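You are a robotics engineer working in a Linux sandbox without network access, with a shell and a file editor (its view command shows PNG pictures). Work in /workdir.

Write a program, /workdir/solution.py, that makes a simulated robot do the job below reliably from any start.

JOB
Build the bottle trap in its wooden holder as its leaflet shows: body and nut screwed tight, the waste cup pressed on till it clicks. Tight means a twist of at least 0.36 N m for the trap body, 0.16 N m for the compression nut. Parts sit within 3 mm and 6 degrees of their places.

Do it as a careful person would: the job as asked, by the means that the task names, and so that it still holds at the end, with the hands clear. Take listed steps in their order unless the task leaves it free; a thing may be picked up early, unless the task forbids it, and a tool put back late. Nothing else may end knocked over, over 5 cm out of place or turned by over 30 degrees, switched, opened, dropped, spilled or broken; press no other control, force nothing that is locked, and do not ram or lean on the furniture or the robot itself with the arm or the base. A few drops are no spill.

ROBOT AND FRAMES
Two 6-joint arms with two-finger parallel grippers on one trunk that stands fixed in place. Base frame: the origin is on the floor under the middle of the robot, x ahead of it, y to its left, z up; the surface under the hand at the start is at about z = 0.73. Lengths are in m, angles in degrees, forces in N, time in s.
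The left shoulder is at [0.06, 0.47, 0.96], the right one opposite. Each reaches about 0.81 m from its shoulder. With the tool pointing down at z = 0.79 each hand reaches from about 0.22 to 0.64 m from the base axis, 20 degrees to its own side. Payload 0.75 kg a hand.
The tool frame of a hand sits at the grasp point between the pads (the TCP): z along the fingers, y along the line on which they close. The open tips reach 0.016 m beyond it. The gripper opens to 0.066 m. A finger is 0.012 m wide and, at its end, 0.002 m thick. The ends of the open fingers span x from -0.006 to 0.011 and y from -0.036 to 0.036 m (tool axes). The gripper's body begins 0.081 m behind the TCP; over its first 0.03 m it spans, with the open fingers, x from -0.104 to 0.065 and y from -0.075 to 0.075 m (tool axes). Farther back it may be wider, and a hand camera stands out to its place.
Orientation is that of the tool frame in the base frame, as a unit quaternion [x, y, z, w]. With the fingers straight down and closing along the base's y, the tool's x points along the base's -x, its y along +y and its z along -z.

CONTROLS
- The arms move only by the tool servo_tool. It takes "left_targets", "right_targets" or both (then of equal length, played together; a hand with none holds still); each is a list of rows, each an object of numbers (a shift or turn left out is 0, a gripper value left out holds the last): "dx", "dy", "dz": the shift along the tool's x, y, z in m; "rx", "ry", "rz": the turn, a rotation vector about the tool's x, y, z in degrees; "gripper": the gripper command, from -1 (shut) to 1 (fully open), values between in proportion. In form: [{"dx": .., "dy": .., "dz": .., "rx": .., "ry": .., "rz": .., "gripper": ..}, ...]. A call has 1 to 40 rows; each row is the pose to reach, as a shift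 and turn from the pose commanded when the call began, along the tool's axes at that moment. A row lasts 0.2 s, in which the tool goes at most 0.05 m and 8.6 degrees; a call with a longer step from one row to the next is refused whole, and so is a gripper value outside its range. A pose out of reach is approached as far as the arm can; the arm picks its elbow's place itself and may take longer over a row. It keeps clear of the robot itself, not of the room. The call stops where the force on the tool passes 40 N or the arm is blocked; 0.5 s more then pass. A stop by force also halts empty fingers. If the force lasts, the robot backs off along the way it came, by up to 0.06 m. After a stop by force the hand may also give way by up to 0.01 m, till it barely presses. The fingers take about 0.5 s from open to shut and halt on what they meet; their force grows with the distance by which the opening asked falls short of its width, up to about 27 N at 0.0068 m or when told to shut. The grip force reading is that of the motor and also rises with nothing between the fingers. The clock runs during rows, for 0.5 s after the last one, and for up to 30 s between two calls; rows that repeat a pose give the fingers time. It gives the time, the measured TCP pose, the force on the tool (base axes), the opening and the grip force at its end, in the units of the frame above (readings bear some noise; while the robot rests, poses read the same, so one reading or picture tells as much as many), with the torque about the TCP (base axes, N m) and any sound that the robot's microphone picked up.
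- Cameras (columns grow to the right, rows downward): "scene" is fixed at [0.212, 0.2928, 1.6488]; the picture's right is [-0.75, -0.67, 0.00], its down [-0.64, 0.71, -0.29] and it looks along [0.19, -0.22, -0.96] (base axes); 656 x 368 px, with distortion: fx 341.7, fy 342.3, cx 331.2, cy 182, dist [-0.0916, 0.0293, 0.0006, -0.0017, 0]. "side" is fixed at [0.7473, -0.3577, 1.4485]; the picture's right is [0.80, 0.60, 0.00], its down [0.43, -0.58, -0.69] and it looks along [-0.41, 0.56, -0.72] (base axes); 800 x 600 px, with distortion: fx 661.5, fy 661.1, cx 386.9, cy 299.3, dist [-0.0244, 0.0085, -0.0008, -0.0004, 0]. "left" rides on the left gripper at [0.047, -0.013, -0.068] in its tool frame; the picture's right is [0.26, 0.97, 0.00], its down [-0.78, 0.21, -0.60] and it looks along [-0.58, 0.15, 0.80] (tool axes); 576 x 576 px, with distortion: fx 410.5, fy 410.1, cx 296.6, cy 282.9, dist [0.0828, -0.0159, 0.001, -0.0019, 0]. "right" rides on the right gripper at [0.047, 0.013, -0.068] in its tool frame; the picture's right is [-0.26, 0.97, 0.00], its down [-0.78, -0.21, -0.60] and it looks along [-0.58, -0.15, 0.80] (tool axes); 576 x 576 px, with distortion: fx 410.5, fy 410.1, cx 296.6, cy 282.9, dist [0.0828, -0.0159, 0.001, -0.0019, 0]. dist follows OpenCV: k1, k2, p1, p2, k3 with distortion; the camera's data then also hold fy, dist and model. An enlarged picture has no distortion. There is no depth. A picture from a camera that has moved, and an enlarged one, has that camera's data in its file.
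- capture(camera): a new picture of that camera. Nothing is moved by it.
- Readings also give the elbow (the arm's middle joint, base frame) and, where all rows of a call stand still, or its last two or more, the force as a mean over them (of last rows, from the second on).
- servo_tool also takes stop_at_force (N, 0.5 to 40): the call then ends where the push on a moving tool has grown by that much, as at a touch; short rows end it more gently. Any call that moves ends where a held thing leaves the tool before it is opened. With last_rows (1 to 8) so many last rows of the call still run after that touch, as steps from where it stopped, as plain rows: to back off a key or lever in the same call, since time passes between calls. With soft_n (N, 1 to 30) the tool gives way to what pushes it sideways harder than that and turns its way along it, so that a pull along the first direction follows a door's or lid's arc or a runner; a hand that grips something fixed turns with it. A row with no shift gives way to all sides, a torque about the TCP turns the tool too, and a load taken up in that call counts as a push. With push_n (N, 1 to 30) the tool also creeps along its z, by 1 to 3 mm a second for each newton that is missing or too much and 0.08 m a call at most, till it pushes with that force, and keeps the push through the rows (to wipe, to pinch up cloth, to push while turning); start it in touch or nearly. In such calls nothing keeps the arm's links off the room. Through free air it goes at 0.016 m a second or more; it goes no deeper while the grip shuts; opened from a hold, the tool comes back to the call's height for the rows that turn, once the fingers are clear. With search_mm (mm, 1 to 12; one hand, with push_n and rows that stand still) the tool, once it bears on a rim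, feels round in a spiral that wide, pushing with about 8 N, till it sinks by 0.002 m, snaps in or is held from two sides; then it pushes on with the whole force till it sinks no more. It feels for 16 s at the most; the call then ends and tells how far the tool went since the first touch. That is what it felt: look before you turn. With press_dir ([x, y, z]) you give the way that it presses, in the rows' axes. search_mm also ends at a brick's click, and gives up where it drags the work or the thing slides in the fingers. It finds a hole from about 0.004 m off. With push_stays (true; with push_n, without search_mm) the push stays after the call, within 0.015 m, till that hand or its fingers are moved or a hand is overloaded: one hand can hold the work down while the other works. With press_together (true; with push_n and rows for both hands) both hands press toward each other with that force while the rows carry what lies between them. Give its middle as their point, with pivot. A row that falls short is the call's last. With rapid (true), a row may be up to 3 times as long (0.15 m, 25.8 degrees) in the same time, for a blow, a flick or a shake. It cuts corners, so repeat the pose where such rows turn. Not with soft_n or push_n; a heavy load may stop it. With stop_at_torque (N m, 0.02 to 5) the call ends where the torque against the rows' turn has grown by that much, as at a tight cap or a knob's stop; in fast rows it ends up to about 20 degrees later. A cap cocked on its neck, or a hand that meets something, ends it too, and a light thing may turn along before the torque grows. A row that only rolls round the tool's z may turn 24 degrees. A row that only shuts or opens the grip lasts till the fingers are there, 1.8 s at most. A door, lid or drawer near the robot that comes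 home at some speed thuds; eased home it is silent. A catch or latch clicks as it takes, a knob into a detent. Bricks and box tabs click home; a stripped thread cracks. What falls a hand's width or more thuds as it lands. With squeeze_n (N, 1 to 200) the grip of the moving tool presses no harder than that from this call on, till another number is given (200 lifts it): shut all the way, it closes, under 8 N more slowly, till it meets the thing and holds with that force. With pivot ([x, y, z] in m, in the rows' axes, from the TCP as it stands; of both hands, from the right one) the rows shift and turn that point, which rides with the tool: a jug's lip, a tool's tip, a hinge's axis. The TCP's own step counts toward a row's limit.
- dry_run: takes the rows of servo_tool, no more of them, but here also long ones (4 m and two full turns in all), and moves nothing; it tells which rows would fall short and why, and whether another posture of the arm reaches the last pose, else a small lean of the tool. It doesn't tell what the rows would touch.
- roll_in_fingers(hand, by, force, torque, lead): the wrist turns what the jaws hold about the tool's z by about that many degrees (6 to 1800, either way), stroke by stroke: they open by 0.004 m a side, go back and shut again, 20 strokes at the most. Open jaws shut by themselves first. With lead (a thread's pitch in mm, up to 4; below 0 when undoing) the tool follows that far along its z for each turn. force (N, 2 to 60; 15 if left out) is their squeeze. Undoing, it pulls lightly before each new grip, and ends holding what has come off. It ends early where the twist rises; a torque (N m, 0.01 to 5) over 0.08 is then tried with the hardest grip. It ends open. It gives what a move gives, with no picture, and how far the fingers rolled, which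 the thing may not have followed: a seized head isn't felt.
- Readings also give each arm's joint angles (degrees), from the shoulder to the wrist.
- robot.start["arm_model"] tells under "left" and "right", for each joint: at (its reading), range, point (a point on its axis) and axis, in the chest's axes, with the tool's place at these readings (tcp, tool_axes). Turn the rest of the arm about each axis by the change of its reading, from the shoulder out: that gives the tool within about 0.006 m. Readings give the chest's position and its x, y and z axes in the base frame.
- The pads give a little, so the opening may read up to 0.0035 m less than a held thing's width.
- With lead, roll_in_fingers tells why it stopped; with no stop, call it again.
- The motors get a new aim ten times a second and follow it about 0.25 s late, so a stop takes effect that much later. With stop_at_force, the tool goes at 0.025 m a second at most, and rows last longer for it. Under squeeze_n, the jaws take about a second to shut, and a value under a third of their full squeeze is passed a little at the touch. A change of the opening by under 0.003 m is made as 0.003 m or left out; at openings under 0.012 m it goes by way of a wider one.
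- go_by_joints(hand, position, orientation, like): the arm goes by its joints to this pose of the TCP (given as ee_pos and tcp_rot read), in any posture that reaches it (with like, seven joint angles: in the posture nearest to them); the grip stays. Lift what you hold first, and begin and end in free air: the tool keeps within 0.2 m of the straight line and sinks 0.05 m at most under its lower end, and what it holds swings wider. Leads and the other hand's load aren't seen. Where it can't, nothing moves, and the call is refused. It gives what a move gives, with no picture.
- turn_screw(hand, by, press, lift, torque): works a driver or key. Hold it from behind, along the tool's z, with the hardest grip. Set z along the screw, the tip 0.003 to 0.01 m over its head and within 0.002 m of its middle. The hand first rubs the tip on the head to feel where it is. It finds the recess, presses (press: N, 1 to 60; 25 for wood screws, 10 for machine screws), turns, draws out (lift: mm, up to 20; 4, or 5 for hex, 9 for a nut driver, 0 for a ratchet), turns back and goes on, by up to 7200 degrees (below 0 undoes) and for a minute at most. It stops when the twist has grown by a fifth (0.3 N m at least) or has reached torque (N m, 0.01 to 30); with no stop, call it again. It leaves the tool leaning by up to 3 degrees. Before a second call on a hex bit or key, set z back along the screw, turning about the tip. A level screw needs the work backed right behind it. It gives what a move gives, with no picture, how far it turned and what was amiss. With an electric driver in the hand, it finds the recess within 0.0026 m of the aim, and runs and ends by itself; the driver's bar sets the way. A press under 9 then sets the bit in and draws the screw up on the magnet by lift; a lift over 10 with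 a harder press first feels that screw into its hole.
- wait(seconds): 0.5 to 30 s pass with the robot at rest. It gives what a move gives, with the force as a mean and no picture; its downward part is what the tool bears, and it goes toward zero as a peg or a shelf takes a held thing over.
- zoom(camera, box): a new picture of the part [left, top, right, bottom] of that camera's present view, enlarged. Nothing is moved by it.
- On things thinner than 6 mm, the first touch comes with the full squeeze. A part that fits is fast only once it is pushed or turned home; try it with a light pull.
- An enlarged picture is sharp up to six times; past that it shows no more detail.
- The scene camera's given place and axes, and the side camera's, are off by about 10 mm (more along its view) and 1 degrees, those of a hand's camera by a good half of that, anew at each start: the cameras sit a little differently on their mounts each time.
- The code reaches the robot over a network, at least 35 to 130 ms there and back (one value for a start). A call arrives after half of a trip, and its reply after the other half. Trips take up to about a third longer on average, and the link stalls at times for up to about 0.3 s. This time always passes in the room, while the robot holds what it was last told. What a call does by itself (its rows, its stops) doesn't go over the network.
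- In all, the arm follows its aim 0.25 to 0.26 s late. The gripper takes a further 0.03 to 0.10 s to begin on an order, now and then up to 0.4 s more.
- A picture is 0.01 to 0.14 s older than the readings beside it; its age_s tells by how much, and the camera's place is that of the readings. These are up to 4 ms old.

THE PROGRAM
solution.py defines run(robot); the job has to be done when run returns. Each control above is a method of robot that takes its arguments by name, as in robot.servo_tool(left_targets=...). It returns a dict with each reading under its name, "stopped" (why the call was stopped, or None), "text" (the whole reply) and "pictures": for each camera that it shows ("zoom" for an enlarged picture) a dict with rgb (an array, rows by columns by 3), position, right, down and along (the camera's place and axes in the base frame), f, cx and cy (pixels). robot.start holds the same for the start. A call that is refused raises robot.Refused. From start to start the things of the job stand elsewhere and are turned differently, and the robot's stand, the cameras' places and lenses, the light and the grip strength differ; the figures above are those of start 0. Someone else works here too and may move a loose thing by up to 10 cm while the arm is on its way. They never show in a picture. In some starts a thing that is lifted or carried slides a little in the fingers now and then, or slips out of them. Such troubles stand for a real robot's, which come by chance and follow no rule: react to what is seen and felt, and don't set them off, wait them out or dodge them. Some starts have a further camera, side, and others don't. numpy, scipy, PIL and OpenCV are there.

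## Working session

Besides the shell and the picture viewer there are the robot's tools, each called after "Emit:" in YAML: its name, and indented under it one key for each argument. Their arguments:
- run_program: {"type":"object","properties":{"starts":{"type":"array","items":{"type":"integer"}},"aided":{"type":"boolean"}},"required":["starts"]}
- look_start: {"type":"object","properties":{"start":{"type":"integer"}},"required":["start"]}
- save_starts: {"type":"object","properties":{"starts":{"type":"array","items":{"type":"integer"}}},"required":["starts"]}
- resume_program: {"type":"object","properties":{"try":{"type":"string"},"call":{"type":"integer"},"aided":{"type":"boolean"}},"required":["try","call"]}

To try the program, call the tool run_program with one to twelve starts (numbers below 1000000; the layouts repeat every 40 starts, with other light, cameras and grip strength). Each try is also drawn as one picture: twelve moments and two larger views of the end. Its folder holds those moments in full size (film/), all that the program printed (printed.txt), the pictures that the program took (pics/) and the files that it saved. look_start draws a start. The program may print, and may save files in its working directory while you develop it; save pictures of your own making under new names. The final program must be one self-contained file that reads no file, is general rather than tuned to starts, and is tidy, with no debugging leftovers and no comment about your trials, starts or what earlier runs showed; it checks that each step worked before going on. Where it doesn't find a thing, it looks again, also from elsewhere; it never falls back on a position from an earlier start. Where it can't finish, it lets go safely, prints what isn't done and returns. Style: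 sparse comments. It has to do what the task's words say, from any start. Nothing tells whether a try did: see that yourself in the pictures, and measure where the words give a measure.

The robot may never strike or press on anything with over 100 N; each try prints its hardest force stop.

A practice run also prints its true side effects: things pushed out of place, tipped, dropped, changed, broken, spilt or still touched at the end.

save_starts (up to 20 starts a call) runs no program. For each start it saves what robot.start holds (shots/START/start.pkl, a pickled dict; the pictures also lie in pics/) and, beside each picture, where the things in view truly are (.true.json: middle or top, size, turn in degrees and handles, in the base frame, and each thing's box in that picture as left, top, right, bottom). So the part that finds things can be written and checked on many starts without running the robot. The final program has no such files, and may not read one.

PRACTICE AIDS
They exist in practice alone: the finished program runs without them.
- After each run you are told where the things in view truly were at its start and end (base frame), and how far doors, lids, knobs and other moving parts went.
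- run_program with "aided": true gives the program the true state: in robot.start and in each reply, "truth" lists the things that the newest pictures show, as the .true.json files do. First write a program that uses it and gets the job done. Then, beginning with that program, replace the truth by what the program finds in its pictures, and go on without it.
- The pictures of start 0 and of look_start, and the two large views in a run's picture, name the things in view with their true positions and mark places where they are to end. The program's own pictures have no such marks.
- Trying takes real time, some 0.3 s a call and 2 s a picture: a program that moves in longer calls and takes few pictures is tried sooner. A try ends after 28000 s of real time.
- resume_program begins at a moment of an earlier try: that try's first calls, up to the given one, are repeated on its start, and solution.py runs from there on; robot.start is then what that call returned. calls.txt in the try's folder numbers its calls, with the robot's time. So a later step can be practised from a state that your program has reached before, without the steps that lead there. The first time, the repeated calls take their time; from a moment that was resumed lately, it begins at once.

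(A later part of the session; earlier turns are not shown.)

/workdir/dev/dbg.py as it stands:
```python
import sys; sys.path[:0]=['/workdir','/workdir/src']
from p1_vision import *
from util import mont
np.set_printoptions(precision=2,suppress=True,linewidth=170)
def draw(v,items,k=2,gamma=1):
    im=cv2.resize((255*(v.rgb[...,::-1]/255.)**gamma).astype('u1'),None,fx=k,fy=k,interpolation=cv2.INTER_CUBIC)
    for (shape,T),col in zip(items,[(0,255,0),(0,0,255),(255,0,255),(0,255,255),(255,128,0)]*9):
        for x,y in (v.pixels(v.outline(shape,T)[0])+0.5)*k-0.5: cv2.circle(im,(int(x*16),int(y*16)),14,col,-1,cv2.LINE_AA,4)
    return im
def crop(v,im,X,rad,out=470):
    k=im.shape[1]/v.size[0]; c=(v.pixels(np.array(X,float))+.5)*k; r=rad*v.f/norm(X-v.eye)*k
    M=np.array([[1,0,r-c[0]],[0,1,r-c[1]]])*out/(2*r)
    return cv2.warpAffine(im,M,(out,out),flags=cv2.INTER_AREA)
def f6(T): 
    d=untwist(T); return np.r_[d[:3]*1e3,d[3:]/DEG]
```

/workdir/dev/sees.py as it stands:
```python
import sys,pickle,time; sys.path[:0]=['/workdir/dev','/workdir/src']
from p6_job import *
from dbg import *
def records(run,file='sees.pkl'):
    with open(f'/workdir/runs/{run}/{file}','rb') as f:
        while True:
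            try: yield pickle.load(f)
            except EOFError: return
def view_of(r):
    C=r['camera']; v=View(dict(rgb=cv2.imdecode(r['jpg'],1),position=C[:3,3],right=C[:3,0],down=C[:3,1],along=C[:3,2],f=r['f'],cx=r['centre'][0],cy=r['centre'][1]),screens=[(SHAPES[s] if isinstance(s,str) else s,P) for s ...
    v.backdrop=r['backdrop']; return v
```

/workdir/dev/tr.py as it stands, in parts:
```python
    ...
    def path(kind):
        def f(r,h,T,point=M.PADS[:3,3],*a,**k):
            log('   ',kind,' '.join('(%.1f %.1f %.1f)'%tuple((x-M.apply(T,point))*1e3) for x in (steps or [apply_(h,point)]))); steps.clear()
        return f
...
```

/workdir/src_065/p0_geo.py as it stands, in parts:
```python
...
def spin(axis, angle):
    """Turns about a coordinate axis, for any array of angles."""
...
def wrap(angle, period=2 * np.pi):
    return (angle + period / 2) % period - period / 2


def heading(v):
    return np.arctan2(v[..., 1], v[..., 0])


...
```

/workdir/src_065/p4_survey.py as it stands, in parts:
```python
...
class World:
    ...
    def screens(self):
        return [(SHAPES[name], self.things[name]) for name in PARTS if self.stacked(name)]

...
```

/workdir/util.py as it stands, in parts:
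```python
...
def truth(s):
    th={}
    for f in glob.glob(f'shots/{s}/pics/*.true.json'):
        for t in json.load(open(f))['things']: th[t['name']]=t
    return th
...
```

View /workdir/v/a.png

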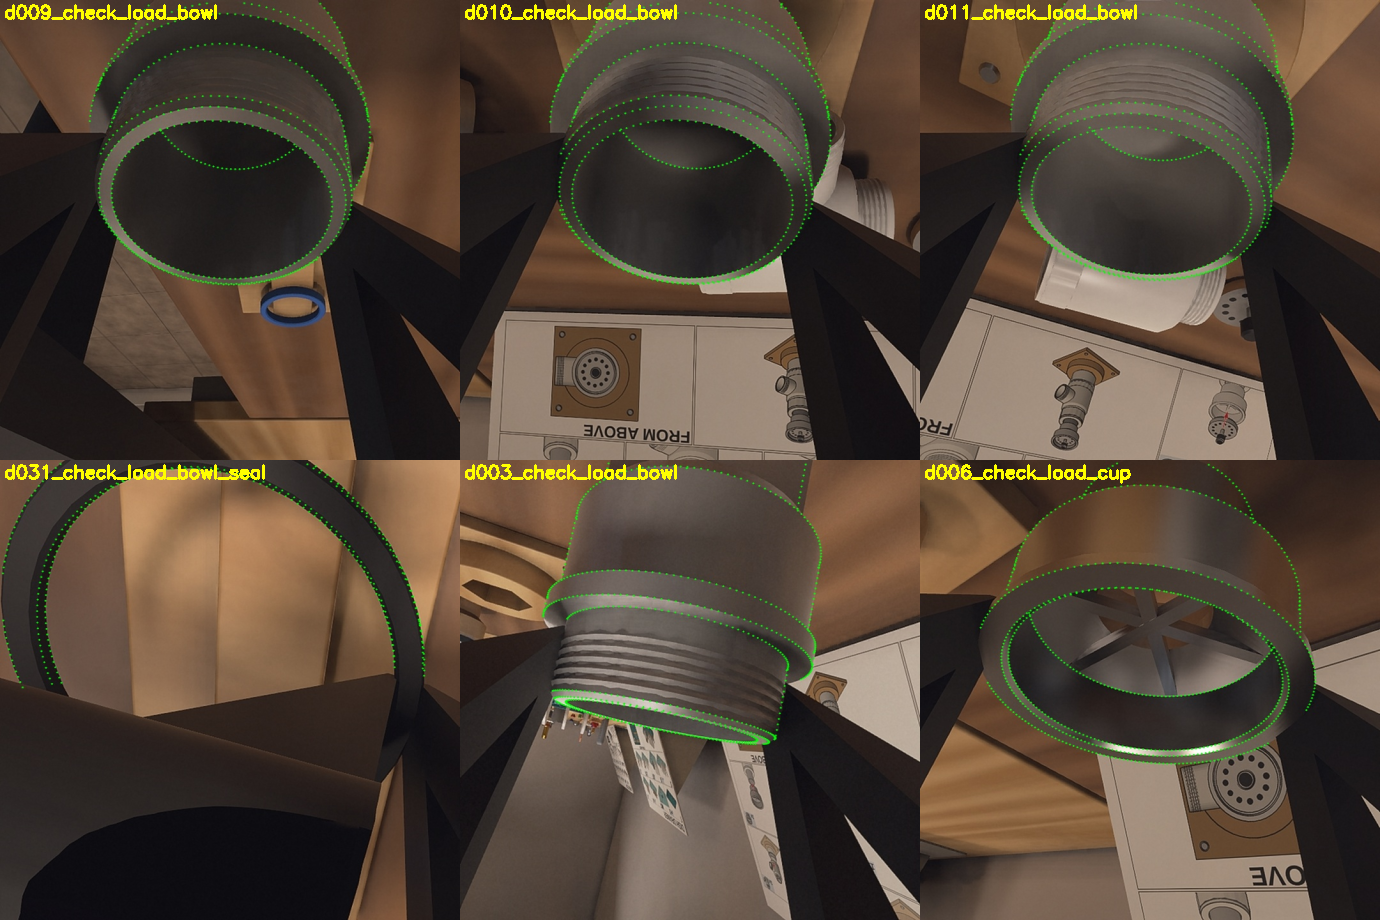

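```bash
cd /workdir && cat > t42.py <<'E'
import sys,glob,re; sys.path[:0]=['dev','src']
from sees import *
from util import truth
def turned(view,name,T,span):
    view.screens.append((SHAPES[name][:1],T))
    F=[fit([view],SHAPES[name][1:],T@spin(2,a*DEG),[0.2*MM]*3+[1e-3,1e-3,0.1],(4,3)) for a in range(-span,span,6)]
    view.screens.pop()
    ang=lambda f:heading((inv(T)@f.pose)[:3,0])/DEG
    b=max(F,key=lambda f:f.score*min(1,f.count/30)); o=max([f.score*min(1,f.count/30) for f in F if abs(wrap(ang(f)-ang(b),60 if name=='bowl' else 360))>8]+[0])
    return ang(b),b.score,b.count,o
name=sys.argv[1]
for d in sorted(glob.glob('runs/%s*/sees.pkl'%sys.argv[2])):
    run=d.split('/')[1]; s=int(run.split('start')[1]); o=[]
    for r in records(run):
        if r['name']!=name or r['T'] is None: continue
        if name=='bowl':
            if len(o)>=4: break
            T=r['T']; a,sc,n,ot=turned(view_of(r),name,T,30); y=heading(T[:3,0])/DEG+a
            ref=truth(s)['trap bowl']['yaw']-30 if len(o)<3 else 0
            o.append('%s %4.0f %.2f/%.2f n%-3d'%(r['caller'][:2],wrap(y-ref,60),sc,ot,n))
        else:
            T=r['starts'][0]; S=r['T']@spin(2,heading((inv(r['T'])@T)[:3,0])); a,sc,n,ot=turned(view_of(r),name,S,42)
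            o.append('%s %.0f(%.0f) %.2f/%.2f n%d'%(r['caller'][:2],a,heading((inv(T)@r['T'])[:3,0])/DEG,sc,ot,n))
    if o: print(run[:3],s,' | '.join(o))
E
python t42.py bowl '0[56][5689]'; python t42.py body '0[56][59]'
```

```text
056 3 sp   -1 0.00/0.00 n0   | sp   -1 0.66/0.32 n34  | ch    1 0.68/0.27 n89  | ch    1 0.80/0.26 n88 
056 6 sp    2 0.81/0.12 n13  | sp    1 0.87/0.28 n77  | ch    1 0.82/0.17 n66  | ch   -1 0.81/0.26 n68 
056 7 sp   22 0.00/0.00 n0   | sp   -0 0.63/0.55 n47  | ch   -0 0.84/0.34 n55  | ch    0 0.85/0.39 n55 
056 8 sp   -6 0.00/0.00 n0   | sp   -1 0.69/0.33 n31  | ch    0 0.83/0.25 n56  | ch    0 0.83/0.28 n57 
058 1 sp   19 0.00/0.00 n0   | sp   16 0.85/0.04 n4   | ch    2 0.85/0.24 n19  | ch    0 0.88/0.31 n17 
059 10 sp    7 0.00/0.00 n0   | sp    1 0.66/0.33 n50  | ch   -1 0.83/0.21 n59  | ch   -0 0.83/0.27 n58 
059 11 sp   12 0.00/0.00 n0   | sp   -0 0.85/0.19 n26  | ch   -0 0.74/0.21 n34  | ch    1 0.76/0.22 n35 
059 13 sp   20 0.00/0.00 n0   | sp  -15 0.64/0.11 n10  | ch  -10 0.69/0.19 n13  | ch    0 0.74/0.23 n13 
059 5 sp   14 0.00/0.00 n0   | sp    3 0.84/0.17 n13  | ch   -0 0.77/0.28 n41  | ch   -1 0.78/0.33 n43 
059 9 sp  -21 0.00/0.00 n0   | sp   -2 0.86/0.17 n11  | ch   -1 0.76/0.40 n37  | ch   -5 0.72/0.32 n31 
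065 14 sp  -21 0.00/0.00 n0   | sp  -21 0.00/0.00 n0   | ch    2 0.79/0.38 n17 
065 15 sp    8 0.00/0.00 n0   | sp    8 0.00/0.00 n0   | ch   -4 0.98/0.00 n1   | ch  -30 0.00/0.00 n0  
065 16 sp   -2 0.00/0.00 n0   | sp   -2 0.00/0.00 n0   | ch    5 0.48/0.10 n7   | ch   17 0.54/0.09 n7  
065 17 sp  -25 0.63/0.09 n7   | sp    1 0.83/0.33 n68  | ch    1 0.80/0.27 n60  | ch    2 0.82/0.34 n59 
059 10 sp -1(-1) 0.78/0.47 n103 | sp 2(2) 0.77/0.55 n34 | ch -2(7) 0.76/0.35 n15 | ch -10(-0) 0.75/0.34 n15 | in -8(-8) 0.79/0.39 n56 | sp -1(1) 0.68/0.25 n34 | sp -0(-0) 0.90/0.25 n30 | in 7(7) 0.76/0.30 n57 | sp -1(-1) 0.69/0.32 n39 | sp 0(20) 0.78/0.33 n34 | in -13(-13) 0.73/0.30 n36
059 11 sp 1(1) 0.90/0.22 n31 | sp -1(-1) 0.70/0.30 n45 | ch 0(0) 0.77/0.25 n27 | ch -1(-1) 0.91/0.23 n28 | in -1(2) 0.35/0.29 n33 | sp -1(-1) 0.78/0.19 n20 | sp -0(-0) 0.69/0.22 n18 | in 6(5) 0.41/0.29 n135 | sp 36(3) 0.14/0.12 n28 | sp 0(0) 0.75/0.19 n20 | in 12(9) 0.41/0.32 n133
059 13 sp 0(-0) 0.79/0.34 n70 | sp 1(1) 0.87/0.24 n48 | ch 1(1) 0.86/0.27 n27 | sp 1(1) 0.74/0.39 n49 | sp -1(-1) 0.71/0.47 n34 | ch -36(1) 0.28/0.16 n33 | ch -30(-0) 0.29/0.26 n31 | in 1(2) 0.71/0.23 n37 | sp -1(-1) 0.75/0.24 n16 | sp 0(0) 0.74/0.14 n14 | in 7(7) 0.79/0.28 n49 | sp 0(0) 0.86/0.14 n10 | sp -0(-0) 0.88/0.19 n10 | in 11(11) 0.48/0.39 n129
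059 5 sp 0(0) 0.88/0.25 n22 | sp 0(0) 0.73/0.28 n55 | ch -1(-2) 0.80/0.33 n39 | ch -0(1) 0.81/0.27 n40 | in -1(-0) 0.83/0.30 n52 | sp 1(1) 0.77/0.22 n40 | sp -0(0) 0.78/0.21 n36 | in 23(21) 0.62/0.27 n39 | sp 30(1) 0.32/0.09 n11 | sp -0(-0) 0.71/0.09 n10 | in 5(5) 0.76/0.27 n135
059 9 sp 0(0) 0.82/0.38 n35 | sp 0(0) 0.80/0.39 n27 | ch 1(1) 0.59/0.28 n16 | ch -3(-2) 0.73/0.37 n17 | in 0(0) 0.78/0.35 n59 | sp 1(1) 0.81/0.21 n54 | sp -0(-0) 0.59/0.23 n34 | in 7(6) 0.74/0.22 n48 | sp -0(-1) 0.67/0.28 n45 | sp 0(0) 0.64/0.27 n36 | in 5(4) 0.61/0.24 n41
065 15 sp 1(1) 0.86/0.33 n23 | sp -1(-1) 0.87/0.35 n40 | ch 1(0) 0.76/0.30 n25 | ch -0(-0) 0.91/0.34 n25 | in 1(1) 0.85/0.30 n56 | sp 0(1) 0.81/0.21 n47 | sp 0(-1) 0.64/0.27 n30 | in 5(5) 0.67/0.32 n39 | sp 0(0) 0.74/0.28 n41 | sp 0(0) 0.77/0.29 n36 | in 7(5) 0.54/0.31 n36
065 16 sp -2(-2) 0.73/0.37 n41 | sp 1(0) 0.75/0.36 n30 | ch 1(1) 0.98/0.27 n9 | sp 1(1) 0.74/0.39 n52 | sp 0(-2) 0.56/0.37 n40 | ch -18(-2) 0.36/0.26 n23 | ch -24(-3) 0.22/0.16 n25 | in 7(5) 0.62/0.34 n45 | sp 1(3) 0.68/0.31 n30 | sp 1(2) 0.65/0.30 n15 | in 0(3) 0.49/0.35 n129 | sp 0(0) 0.87/0.27 n10 | sp -0(-0) 0.74/0.26 n22 | in 5(4) 0.56/0.37 n129
065 17 sp 2(2) 0.80/0.30 n56 | sp 1(0) 0.76/0.27 n34 | ch -1(-1) 0.89/0.30 n17 | sp 0(0) 0.81/0.38 n40 | sp -0(-1) 0.78/0.44 n52 | ch 0(0) 0.87/0.34 n31 | ch -0(0) 0.94/0.27 n31 | in 0(0) 0.72/0.33 n137 | sp 1(1) 0.83/0.23 n53 | sp 0(-0) 0.79/0.26 n59 | in 35(-15) 0.35/0.28 n37 | sp 24(24) 0.77/0.19 n30 | sp 0(28) 0.77/0.37 n42 | in -28(-28) 0.88/0.35 n82 | sp 0(-32) 0.88/0.32 n29 | sp 30(30) 0.84/0.23 n44 | in 2(3) 0.79/0.38 n55 | sp -1(-1) 0.84/0.27 n31 | sp 0(0) 0.94/0.27 n14 | in 12(12) 0.57/0.35 n26
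```

```bash
cd /workdir && ls && wc -l src/*.py && cat src/p0_geo.py src/p1_vision.py
```

```text
L.sh
R.sh
__pycache__
build.py
dev
e.py
m.py
pics
rect.py
runs
shots
solution.py
src
src_049
src_065
start0
summ.py
t.py
t10.py
t11.py
t12.py
t13.py
t14.py
t15.py
t16.py
t17.py
t18.py
t19.py
t2.py
t20.py
t21.py
t22.py
t23.py
t24.py
t25.py
t26.py
t27.py
t28.py
t29.py
t2b.py
t3.py
t30.py
t31.py
t32.py
t33.py
t34.py
t35.py
t36.py
t37.py
t38.py
t39.py
t4.py
t40.py
t41.py
t42.py
t5.py
t6.py
t7.py
t8.py
t9.py
util.py
v
   94 src/p0_geo.py
  361 src/p1_vision.py
  190 src/p2_arm.py
  130 src/p3_hand.py
  223 src/p4_survey.py
  285 src/p5_plan.py
  432 src/p6_job.py
 1715 total
from collections import namedtuple
from contextlib import contextmanager, suppress
from functools import cached_property
from itertools import islice, product

import cv2
import numpy as np
from numpy.linalg import inv, norm
from scipy.optimize import least_squares
from scipy.spatial import ConvexHull
from scipy.spatial.transform import Rotation

MM = 1e-3
DEG = np.pi / 180
UP = np.array([0.0, 0.0, 1.0])
TABLE = 0.73


class Trouble(Exception):
    """A step did not work out."""


# ---------------------------------------------------------------- geometry

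def pose(R=np.eye(3), p=(0, 0, 0)):
    T = np.eye(4)
    T[:3, :3], T[:3, 3] = R, p
    return T


def shift(x=0.0, y=0.0, z=0.0):
    return pose(p=(x, y, z))


def spin(axis, angle):
    """Turns about a coordinate axis, for any array of angles."""
    c, s = np.cos(angle), np.sin(angle)
    i, j = (axis + 1) % 3, (axis + 2) % 3
    T = np.zeros(np.shape(angle) + (4, 4))
    T[..., axis, axis] = T[..., 3, 3] = 1
    T[..., i, i] = T[..., j, j] = c
    T[..., j, i], T[..., i, j] = s, -s
    return T


def rot(v):
    return Rotation.from_rotvec(v).as_matrix()


def rotvec(R):
    return Rotation.from_matrix(R).as_rotvec()


def twist(d):
    return pose(rot(d[3:]), d[:3])


def untwist(T):
    return np.concatenate([T[..., :3, 3], rotvec(T[..., :3, :3])], -1)


def apply(T, P):
    return np.asarray(P) @ np.swapaxes(T[..., :3, :3], -1, -2) + (T[..., None, :3, 3] if T.ndim > 2 else T[:3, 3])


def unit(v):
    return v / (norm(v, axis=-1, keepdims=True) + 1e-12)


def wrap(angle, period=2 * np.pi):
    return (angle + period / 2) % period - period / 2


def heading(v):
    return np.arctan2(v[..., 1], v[..., 0])


def lean_of(T):
    return np.arccos(np.clip(T[..., 2, 2], -1, 1))


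def align(a, b):
    """The shortest turn that takes direction a to direction b."""
    c = np.cross(a, b)
    return rot(unit(c) * np.arctan2(norm(c), a @ b))


def between(A, B, t):
    return pose(rot(t * rotvec(B[:3, :3] @ A[:3, :3].T)) @ A[:3, :3], A[:3, 3] + t * (B[:3, 3] - A[:3, 3]))


def pointing(azimuth, lean, roll):
    """Tool axes: fingers leaning from straight down toward an azimuth, then rolled."""
    return spin(2, azimuth) @ spin(1, np.pi - lean) @ spin(2, roll)
from p0_geo import *


# ------------------------------------------------------------------ shapes
# Sizes are given in mm. A shape is a list of solids; each yields edge points and blocks rays.

def along(segments, step):
    points, tangents = [np.zeros((0, 3))], [np.zeros((0, 3))]
    for p, q in segments:
        count = max(1, int(norm(q - p) / step))
        points.append(p + (np.arange(count)[:, None] + 0.5) / count * (q - p))
        tangents.append(np.tile(unit(q - p), (count, 1)))
    return np.vstack(points), np.vstack(tangents)


class Lathe:
    """A turned solid: its (r, z) outline and the rings of it that show as edges."""

    CELL = 0.2 * MM

    def __init__(self, outline, rings):
        self.outline, self.rings = np.array(outline) * MM, np.array(rings) * MM
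        self.radius, self.top = self.outline.max(0)
        self.bottom = self.outline[:, 1].min()
        cells = (self.outline - [0, self.bottom - MM]) / self.CELL
        section = np.zeros((int(cells[:, 1].max()) + 6, int(cells[:, 0].max()) + 6), np.uint8)
        cv2.fillPoly(section, [np.round(cells * 16).astype(np.int32)], 1, shift=4)
        self.section = cv2.erode(section, np.ones((5, 5), np.uint8)).astype(bool)
        self.hull = ConvexHull(np.vstack([self.outline, self.outline * [-1, 1]])).equations

    def edges(self, eye, step):
        sides = []
        for (r0, z0), (r1, z1) in zip(self.outline[:-1], self.outline[1:]):
            if z1 - z0 > 2.5 * MM and r0 > 0:
                cosine = (r0 + (r1 - r0) / (z1 - z0) * (eye[2] - z0)) / (norm(eye[:2]) + 1e-9)
                if abs(cosine) < 1:
                    for a in heading(eye) + np.array([-1, 1]) * np.arccos(cosine):
                        out = np.array([np.cos(a), np.sin(a), 0])
                        sides.append((r0 * out + z0 * UP, r1 * out + z1 * UP))
        points, tangents = ([part] for part in along(sides, step))
        for r, z in self.rings:
            a = np.linspace(0, 2 * np.pi, max(12, int(2 * np.pi * r / step)), endpoint=False)
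            points.append(np.c_[r * np.cos(a), r * np.sin(a), 0 * a + z])
            tangents.append(np.c_[-np.sin(a), np.cos(a), 0 * a])
        return np.vstack(points), np.vstack(tangents)

    def blocks(self, P, eye):
        ray, size = unit(eye - P), np.hypot(self.radius, (self.top - self.bottom) / 2)
        to_middle = (self.top + self.bottom) / 2 * UP - P
        closest = (to_middle * ray).sum(1)
        near = norm(to_middle - closest[:, None] * ray, axis=1) < size
        t = np.maximum(closest[near] - size, 0)[:, None] + np.arange(0, 2 * size, 0.8 * MM)
        X = P[near, None] + ray[near, None] * t[..., None]
        row = np.clip(((X[..., 2] - self.bottom + MM) / self.CELL + 0.5).astype(int), 0, len(self.section) - 1)
        column = (np.hypot(X[..., 0], X[..., 1]) / self.CELL + 0.5).astype(int)
        near[near] = self.section[row, np.minimum(column, self.section.shape[1] - 1)].any(1)
        return near

    def gap(self, P):
        return (np.c_[np.hypot(P[:, 0], P[:, 1]), P[:, 2]] @ self.hull[:, :2].T + self.hull[:, 2]).max(1)

    def corners(self):
        a = np.arange(16) * np.pi / 8
        return np.vstack([np.c_[r * np.cos(a), r * np.sin(a), 0 * a + z] for r, z in self.outline])


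class Block:
    """The convex solid round some points (or none), with straight edges."""

    def __init__(self, points, segments=()):
        self.points, self.segments = np.reshape(points, (-1, 3)) * MM, np.array(segments) * MM
        self.faces = np.unique(ConvexHull(self.points).equations.round(7) if len(points) else [[0, 0, 0, 1.0]], axis=0)

    def edges(self, eye, step):
        return along(self.segments, step)

    def blocks(self, P, eye):
        a, b = (X @ self.faces[:, :3].T + self.faces[:, 3] + 0.3 * MM for X in (P, eye))
        t = a / (a - b + 1e-12)
        return ~((a > 0) & (b > 0)).any(1) & (np.where(a > 0, t, 0).max(1) < np.where(b > 0, t, 1).min(1))

    def gap(self, P):
        return (P @ self.faces[:, :3].T + self.faces[:, 3]).max(1)

    def corners(self):
        return self.points


class Moved:
    """A solid in another place."""

    def __init__(self, solid, frame):
        self.solid, self.frame, self.back = solid, frame, inv(frame)

    def edges(self, eye, step):
        P, D = self.solid.edges(apply(self.back, eye), step)
        return apply(self.frame, P), D @ self.frame[:3, :3].T

    def blocks(self, P, eye):
        return self.solid.blocks(apply(self.back, P), apply(self.back, eye))

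    def gap(self, P):
        return self.solid.gap(apply(self.back, P))

    def corners(self):
        return apply(self.frame, self.solid.corners())


def prism(polygon, bottom, top, shown='t', solid=True):
    """shown: edges at the (t)op, at the (b)ottom and (v)ertical ones."""
    low, high = (np.c_[polygon, np.full(len(polygon), z)] for z in (bottom, top))
    edges = {'t': zip(high, np.roll(high, 1, 0)), 'b': zip(low, np.roll(low, 1, 0)), 'v': zip(low, high)}
    return Block(np.vstack([low, high]) if solid else [], [edge for kind in shown for edge in edges[kind]])


def hexagon(radius):
    a = np.arange(6) * np.pi / 3
    return radius * np.c_[np.cos(a), np.sin(a)]


def oblong(x, y):
    return [(x, -y), (x, y), (-x, y), (-x, -y)]


def ring(inner, outer, height):
    outline = [(inner, 0.8), (inner + 0.8, 0), (outer - 0.5, 0), (outer, 0.5), (outer, height - 0.5),
               (outer - 0.5, height), (inner + 0.8, height), (inner, height - 0.8)]
    return [Lathe(outline, [outline[k] for k in (0, 3, 4, 7)])]


def disc(radius, bottom, top):
    return Lathe([(0, bottom), (radius, bottom), (radius, top), (0, top)], [(radius, top)])


def finger_outline(width):
    segments = []
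    for side in (-1, 1):
        y = width / MM / 2 - 0.2
        segments += [((-1.5, side * (y + 0.1), 15.1), (-13.3, side * (y + 3.36), -17.3)),
                     ((-0.5, side * y, 16), (7.8, side * y, 16)),
                     ((8.7, side * (y + 2.3), 15.1), (13.1, side * (y + 12.2), -7.3))]
    return [Block([], segments)]


def finger_solids(width):
    """The fingers with some margin, for what they hide."""
    y = width / MM / 2
    return [Block([(x, side * (y + out), z) for z, xs, outs in ((18, (-2.5, 10), (-1.2, 3)), (-42, (-24, 22), (4, 32)))
                   for x in xs for out in outs]) for side in (-1, 1)]


OUTLET = shift(z=40 * MM) @ spin(1, np.pi / 2)
SHAPES = {
    'holder': [prism(oblong(54.95, 54.95), 0, 8), prism(hexagon(23.74), 10, 24, solid=False),
               Lathe([(0, 8), (41.8, 8), (41.8, 24), (0, 24)], [(41.8, 8), (41.8, 24)])]
    + [Moved(disc(3.6, 8, 8.5), shift(x * MM, y * MM)) for x, y in oblong(45, 45)],
    'bowl': [Lathe([(0, 20.7), (27.15, 20.7), (27.15, 39.9), (29.1, 39.9), (29.1, 43.9), (24.5, 43.9), (24.5, 59),
                    (23.4, 60), (21, 60), (21, 22), (0, 22)],
                   [(27.15, 20.7), (29.1, 39.9), (29.1, 43.9), (24.5, 43.9), (24.5, 59), (23.4, 60), (21, 60), (21, 22)]),
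             prism(hexagon(23.2), 0, 20.7, 'bv')],
    'bowl seal': ring(25.2, 29.5, 4),
    'body': [Lathe([(26.1, 0), (29, 0), (29.6, 1), (29.6, 14), (29.3, 14), (29.3, 60), (26.2, 64.9), (20.9, 64.9),
                    (20.9, 79), (20, 80), (17.8, 80), (16.8, 79), (16.8, 60), (26.1, 60)],
                   [(26.1, 0), (29.1, 0.1), (29.6, 14), (29.3, 60), (26.2, 64.9), (20.8, 64.9), (20, 80), (17.8, 80),
                    (16.8, 79)]),
             Moved(Lathe([(15, 27), (17.55, 27), (17.55, 51.1), (17, 52.1), (15, 52.1)], [(17, 52.1), (15, 52.1)]),
                   OUTLET)],
    'tube': [Lathe([(12.9, 0), (16, 0), (16, 65.4), (19.9, 65.4), (19.9, 67.8), (16, 67.8), (16, 104), (15.2, 105),
                    (12.9, 105)],
                   [(15.9, 0.3), (16.1, 65.3), (19.8, 65.3), (19.9, 67.6), (16, 68), (16, 104), (15.2, 105), (12.9, 105)])],
    'tube seal': ring(16.4, 20.5, 6),
    'nut': [Lathe([(22.4, 0), (26.6, 0), (26.6, 23.3), (26.1, 24), (17.3, 24), (16.7, 23.4), (16.7, 20.7), (22.4, 20.7)],
                  [(22.4, 0), (26.6, 0), (26.6, 20.2), (26.2, 23.7), (17.3, 24), (16.7, 23.4), (16.7, 20.7)])],
    'cup': [Lathe([(16, 0), (19.5, 0), (19.5, 15), (27.9, 21), (27.9, 36), (30, 37), (30, 39), (25.9, 39), (24.9, 38),
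                   (24.9, 23), (12, 19), (16, 17)], [(19.5, 0), (27.9, 21), (30, 39), (25.9, 39), (24.9, 38), (24.9, 23)])],
    'strainer': [Lathe([(0, 0), (23.5, 2.5), (23.5, 8.65), (2.9, 8.65), (2.9, 19.1), (6.85, 19.1), (6.85, 27.8),
                        (5.5, 28.8), (0, 28.8)], [(23.5, 2.5), (23.5, 8.65), (6.85, 19.1), (5.5, 28.8)])],
    'seal rest': [prism(oblong(35, 70), 0, 6), prism(oblong(12, 70), 6, 14)],
    'tube stand': [prism(oblong(30, 30), 0, 10), disc(11.5, 10, 34)],
    'soap tank': [Lathe([(0, 0), (23.5, 0), (23.5, 36), (20, 40), (13.3, 40), (13.3, 46), (9.5, 46), (9.5, 41),
                         (0, 41)], [(23.5, 36), (13.3, 46), (9.5, 46)])],
    'drip dish': [Lathe([(0, 0), (37, 0), (37, 16), (31, 16), (31, 4), (0, 4)], [(37, 16), (31, 16), (31, 4)])],
    'bristle head': [disc(28, 0, 28), disc(11.5, 28, 39)],
    'tank cap': [disc(13.5, 0, 18)],
    'leaflet': [Block([(x, y, z) for x, z in ((0, 0), (193, 0), (96.5, 265)) for y in (-212, 212)])],
}
CORNERS = {name: np.vstack([solid.corners() for solid in shape]) for name, shape in SHAPES.items()}
MIDDLE = {name: (P.min(0) + P.max(0)) / 2 for name, P in CORNERS.items()}
RADIUS = {name: norm(P - MIDDLE[name], axis=1).max() for name, P in CORNERS.items()}


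# ------------------------------------------------------------------ vision

class View:
    """An undistorted picture, its camera's pose, and the things (shape, pose) that may hide others in it."""

    def __init__(self, picture, camera=None, screens=()):
        given = Rotation.from_matrix(np.c_[picture['right'], picture['down'], picture['along']]).as_matrix()
        self.given = pose(given, picture['position'])
        self.camera = self.given if camera is None else camera
        self.screens = list(screens)
        self.f, self.centre, rgb = float(picture['f']), np.array([picture['cx'], picture['cy']]), picture['rgb']
        self.size = np.array(rgb.shape[1::-1])
        self.valid = picture.get('valid', np.ones(rgb.shape[:2], np.uint8))
        if 'dist' in picture:
            lens, plain = (np.array([[self.f, 0, self.centre[0]], [0, fy, self.centre[1]], [0, 0, 1]])
                           for fy in (picture['fy'], self.f))
            maps = cv2.initUndistortRectifyMap(lens, np.array(picture['dist'], float), None, plain,
                                               rgb.shape[1::-1], cv2.CV_32FC1)
            rgb = cv2.remap(rgb, *maps, cv2.INTER_CUBIC, borderMode=cv2.BORDER_REPLICATE)
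            self.valid = cv2.remap(self.valid, *maps, cv2.INTER_NEAREST)
        self.valid = cv2.erode(self.valid, np.ones((7, 7), np.uint8), borderValue=0)
        self.rgb = rgb
        r, g, b = np.moveaxis(np.log(cv2.GaussianBlur(rgb.astype(np.float32), (0, 0), 0.8) + 25), 2, 0)
        self.tones = np.dstack([(r + g + b) / 3, r - b, g - (r + b) / 2])

    @property
    def eye(self):
        return self.camera[:3, 3]

    def shrunk(self, f):
        """The same view with a focal length of f pixels at the most."""
        size = np.round(self.size * min(1, f / self.f)).astype(int)
        scale, (right, down, along) = size[0] / self.size[0], self.camera[:3, :3].T
        rgb, valid = (cv2.resize(image, tuple(size.tolist()), interpolation=cv2.INTER_AREA) for image in (self.rgb, self.valid))
        cx, cy = (self.centre + 0.5) * scale - 0.5
        view = View(dict(rgb=rgb, valid=valid, position=self.eye, right=right, down=down, along=along, f=self.f * scale,
                         cx=cx, cy=cy), screens=self.screens)
        view.backdrop = self.backdrop
        return view

    @cached_property
    def ridges(self):
        """For each of twelve directions, a blurred map of the edges that run that way."""
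        tones = cv2.GaussianBlur(self.tones, (0, 0), 0.9)
        gx, gy = cv2.Sobel(tones, -1, 1, 0) / 8, cv2.Sobel(tones, -1, 0, 1) / 8
        xx, xy, yy = (gx * gx).sum(2), (gx * gy).sum(2), (gy * gy).sum(2)
        maps = []
        for c, s in np.float32([np.cos(np.arange(12) * np.pi / 12), np.sin(np.arange(12) * np.pi / 12)]).T:
            across = xx * s * s - 2 * xy * s * c + yy * c * c
            edge = self.valid * across / (across + 12 * (xx + yy - across) + 0.015 ** 2)
            maps.append(cv2.GaussianBlur(cv2.dilate(edge, np.ones((3, 3))), (0, 0), 1.5))
        return np.array(maps)

    @cached_property
    def backdrop(self):
        return np.median(self.tones[::4, ::4][self.valid[::4, ::4] > 0], 0)

    def directions(self, P, D):
        return np.round(heading(self.pixels(P + 1e-4 * D) - self.pixels(P)) / np.pi * 12).astype(int) % 12

    def pixels(self, P):
        X = apply(inv(self.camera), P)
        return X[..., :2] / np.maximum(X[..., 2:], 1e-3) * self.f + self.centre

    def rays(self, pixels):
        uv = (np.asarray(pixels) - self.centre) / self.f
        return unit(np.concatenate([uv, np.ones_like(uv[..., :1])], -1)) @ self.camera[:3, :3].T

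    def shows(self, P):
        u = np.clip(self.pixels(P), 0, self.size - 1).astype(int)
        return self.valid[u[..., 1], u[..., 0]] > 0

    def open_to(self, P, things):
        seen = np.ones(len(P), bool)
        for shape, place in things:
            back = inv(place)
            for solid in shape:
                seen[seen] = ~solid.blocks(apply(back, P[seen]), apply(back, self.eye))
        return seen

    def outline(self, shape, T, spacing=5):
        """Points and tangents of the edges of a thing that this view shows, and their share of those facing it."""
        eye = apply(inv(T), self.eye)
        step = max(spacing * norm(eye) / self.f, 0.8 * MM)
        P, D = (np.vstack(column) for column in zip(*(solid.edges(eye, step) for solid in shape)))
        P, D = apply(T, P), D @ T[:3, :3].T
        facing = self.open_to(P, [(shape, T)])
        seen = facing & self.shows(P)
        seen[seen] = self.open_to(P[seen], self.screens)
        return P[seen], D[seen], seen.sum() / max(facing.sum(), 1)

    def scan(self, P, D, reach):
        """Looks across each edge point: the pixel shift per metre, the offsets of edges found, and their strengths."""
        u = self.pixels(P)
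        tangent = unit(self.pixels(P + 1e-4 * D) - u)
        normal = np.c_[-tangent[:, 1], tangent[:, 0]]
        steps = np.arange(-reach - 1, reach + 1.01, 0.5)
        profile = 0
        for aside in (-2, 0, 2):
            at = (u[:, None] + normal[:, None] * steps[:, None] + aside * tangent[:, None]).astype(np.float32)
            profile += cv2.remap(self.tones, at[..., 0], at[..., 1], cv2.INTER_CUBIC, borderMode=cv2.BORDER_REPLICATE)
        slope = norm(profile[:, 2:] - profile[:, :-2], axis=2) / 3
        a, b, c = slope[:, :-2], slope[:, 1:-1], slope[:, 2:]
        peak = (b > a) & (b >= c)
        offsets = steps[2:-2] + np.where(peak, 0.25 * (a - c) / np.minimum(a - 2 * b + c, -1e-9), 0)
        X = apply(inv(self.camera), P)
        gain = np.c_[normal, -(normal * X[:, :2]).sum(1) / X[:, 2]] * self.f / X[:, 2:] @ self.camera[:3, :3].T
        return gain, offsets, peak * b ** 2 / (b ** 2 + 0.02 ** 2)


Fit = namedtuple('Fit', 'pose score count share information')


def fit(views, shape, T, spread, reaches=(12, 5, 3), prior=None):
    """Moves a shape onto the edges in the views. spread: how unsure its pose is, as a twist in its own axes."""
    prior, stiffness = T if prior is None else prior, np.diag(np.array(spread, float) ** -2)
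    for reach in reaches:
        rows = []
        for view in views:
            P, D, share = view.outline(shape, T)
            if len(P):
                gain, offsets, strength = view.scan(P, D, reach)
                gain = gain @ T[:3, :3]
                rows.append((np.c_[gain, np.cross(apply(inv(T), P), gain)], offsets, strength))
        if not rows:
            return Fit(T, 0.0, 0, 0.0, np.zeros((6, 6)))
        J, offsets, strength = (np.vstack(column) for column in zip(*rows))
        so_far, d = untwist(inv(prior) @ T), np.zeros(6)
        for blur in np.geomspace(reach / 2, max(0.6, reach / 6), 8):
            gaps = offsets - (J @ d)[:, None]
            votes = strength * np.exp(-0.5 * (gaps / blur) ** 2)
            total = votes.sum(1)
            weighted = J.T * (0.3 * total / (total + 0.2) / blur ** 2)
            pull = weighted @ ((votes * gaps).sum(1) / (total + 1e-12))
            d += np.linalg.solve(weighted @ J + stiffness, pull - stiffness @ (so_far + d))
        T = T @ twist(d)
    leeway = np.maximum(1, 0.15 * MM * norm(J[:, :3], axis=1))[:, None]
    hits = (strength * np.exp(-0.5 * ((offsets - (J @ d)[:, None]) / leeway) ** 2)).max(1)
    return Fit(T, hits.mean(), len(hits), share, weighted @ J)


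def peaks(votes, count, apart):
    votes = votes.copy()
    for _ in range(count):
        y, x = np.unravel_index(votes.argmax(), votes.shape)
        cv2.circle(votes, (int(x), int(y)), apart, 0, -1)
        yield x, y


def slide(view, shape, T, radius, count=1):
    """The best matches of a shape's outline within so many pixels, as sight lines through its middle."""
    P, D, _ = view.outline(shape, T, 6)
    if len(P) < 8:
        return T[:3, 3], []
    ridges = np.pad(view.ridges, [(0, 0), (radius, radius), (radius, radius)])
    votes = np.zeros((2 * radius + 1, 2 * radius + 1), np.float32)
    for k, (x, y) in zip(view.directions(P, D), np.round(view.pixels(P)).astype(int)):
        votes += ridges[k, y:y + 2 * radius + 1, x:x + 2 * radius + 1]
    middle = P.mean(0)
    return middle, [view.rays(view.pixels(middle) + [x - radius, y - radius]) for x, y in peaks(votes, count, 8)]


def search(view, shape, T, spread, span, level=False, count=3):
    """Fits a shape that may be up to span away from T, sideways in the view or else on its level."""
    radius = int(span * view.f / norm(T[:3, 3] - view.eye)) + 2
    middle, rays = slide(view, shape, T, radius, count)
    sight, starts = middle - view.eye, [T]
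    for ray in rays:
        starts.append(shift(*ray * (sight[2] / ray[2] if level else norm(sight)) - sight) @ T)
    return max((fit([view], shape, S, spread) for S in starts), key=lambda found: found.score)
```

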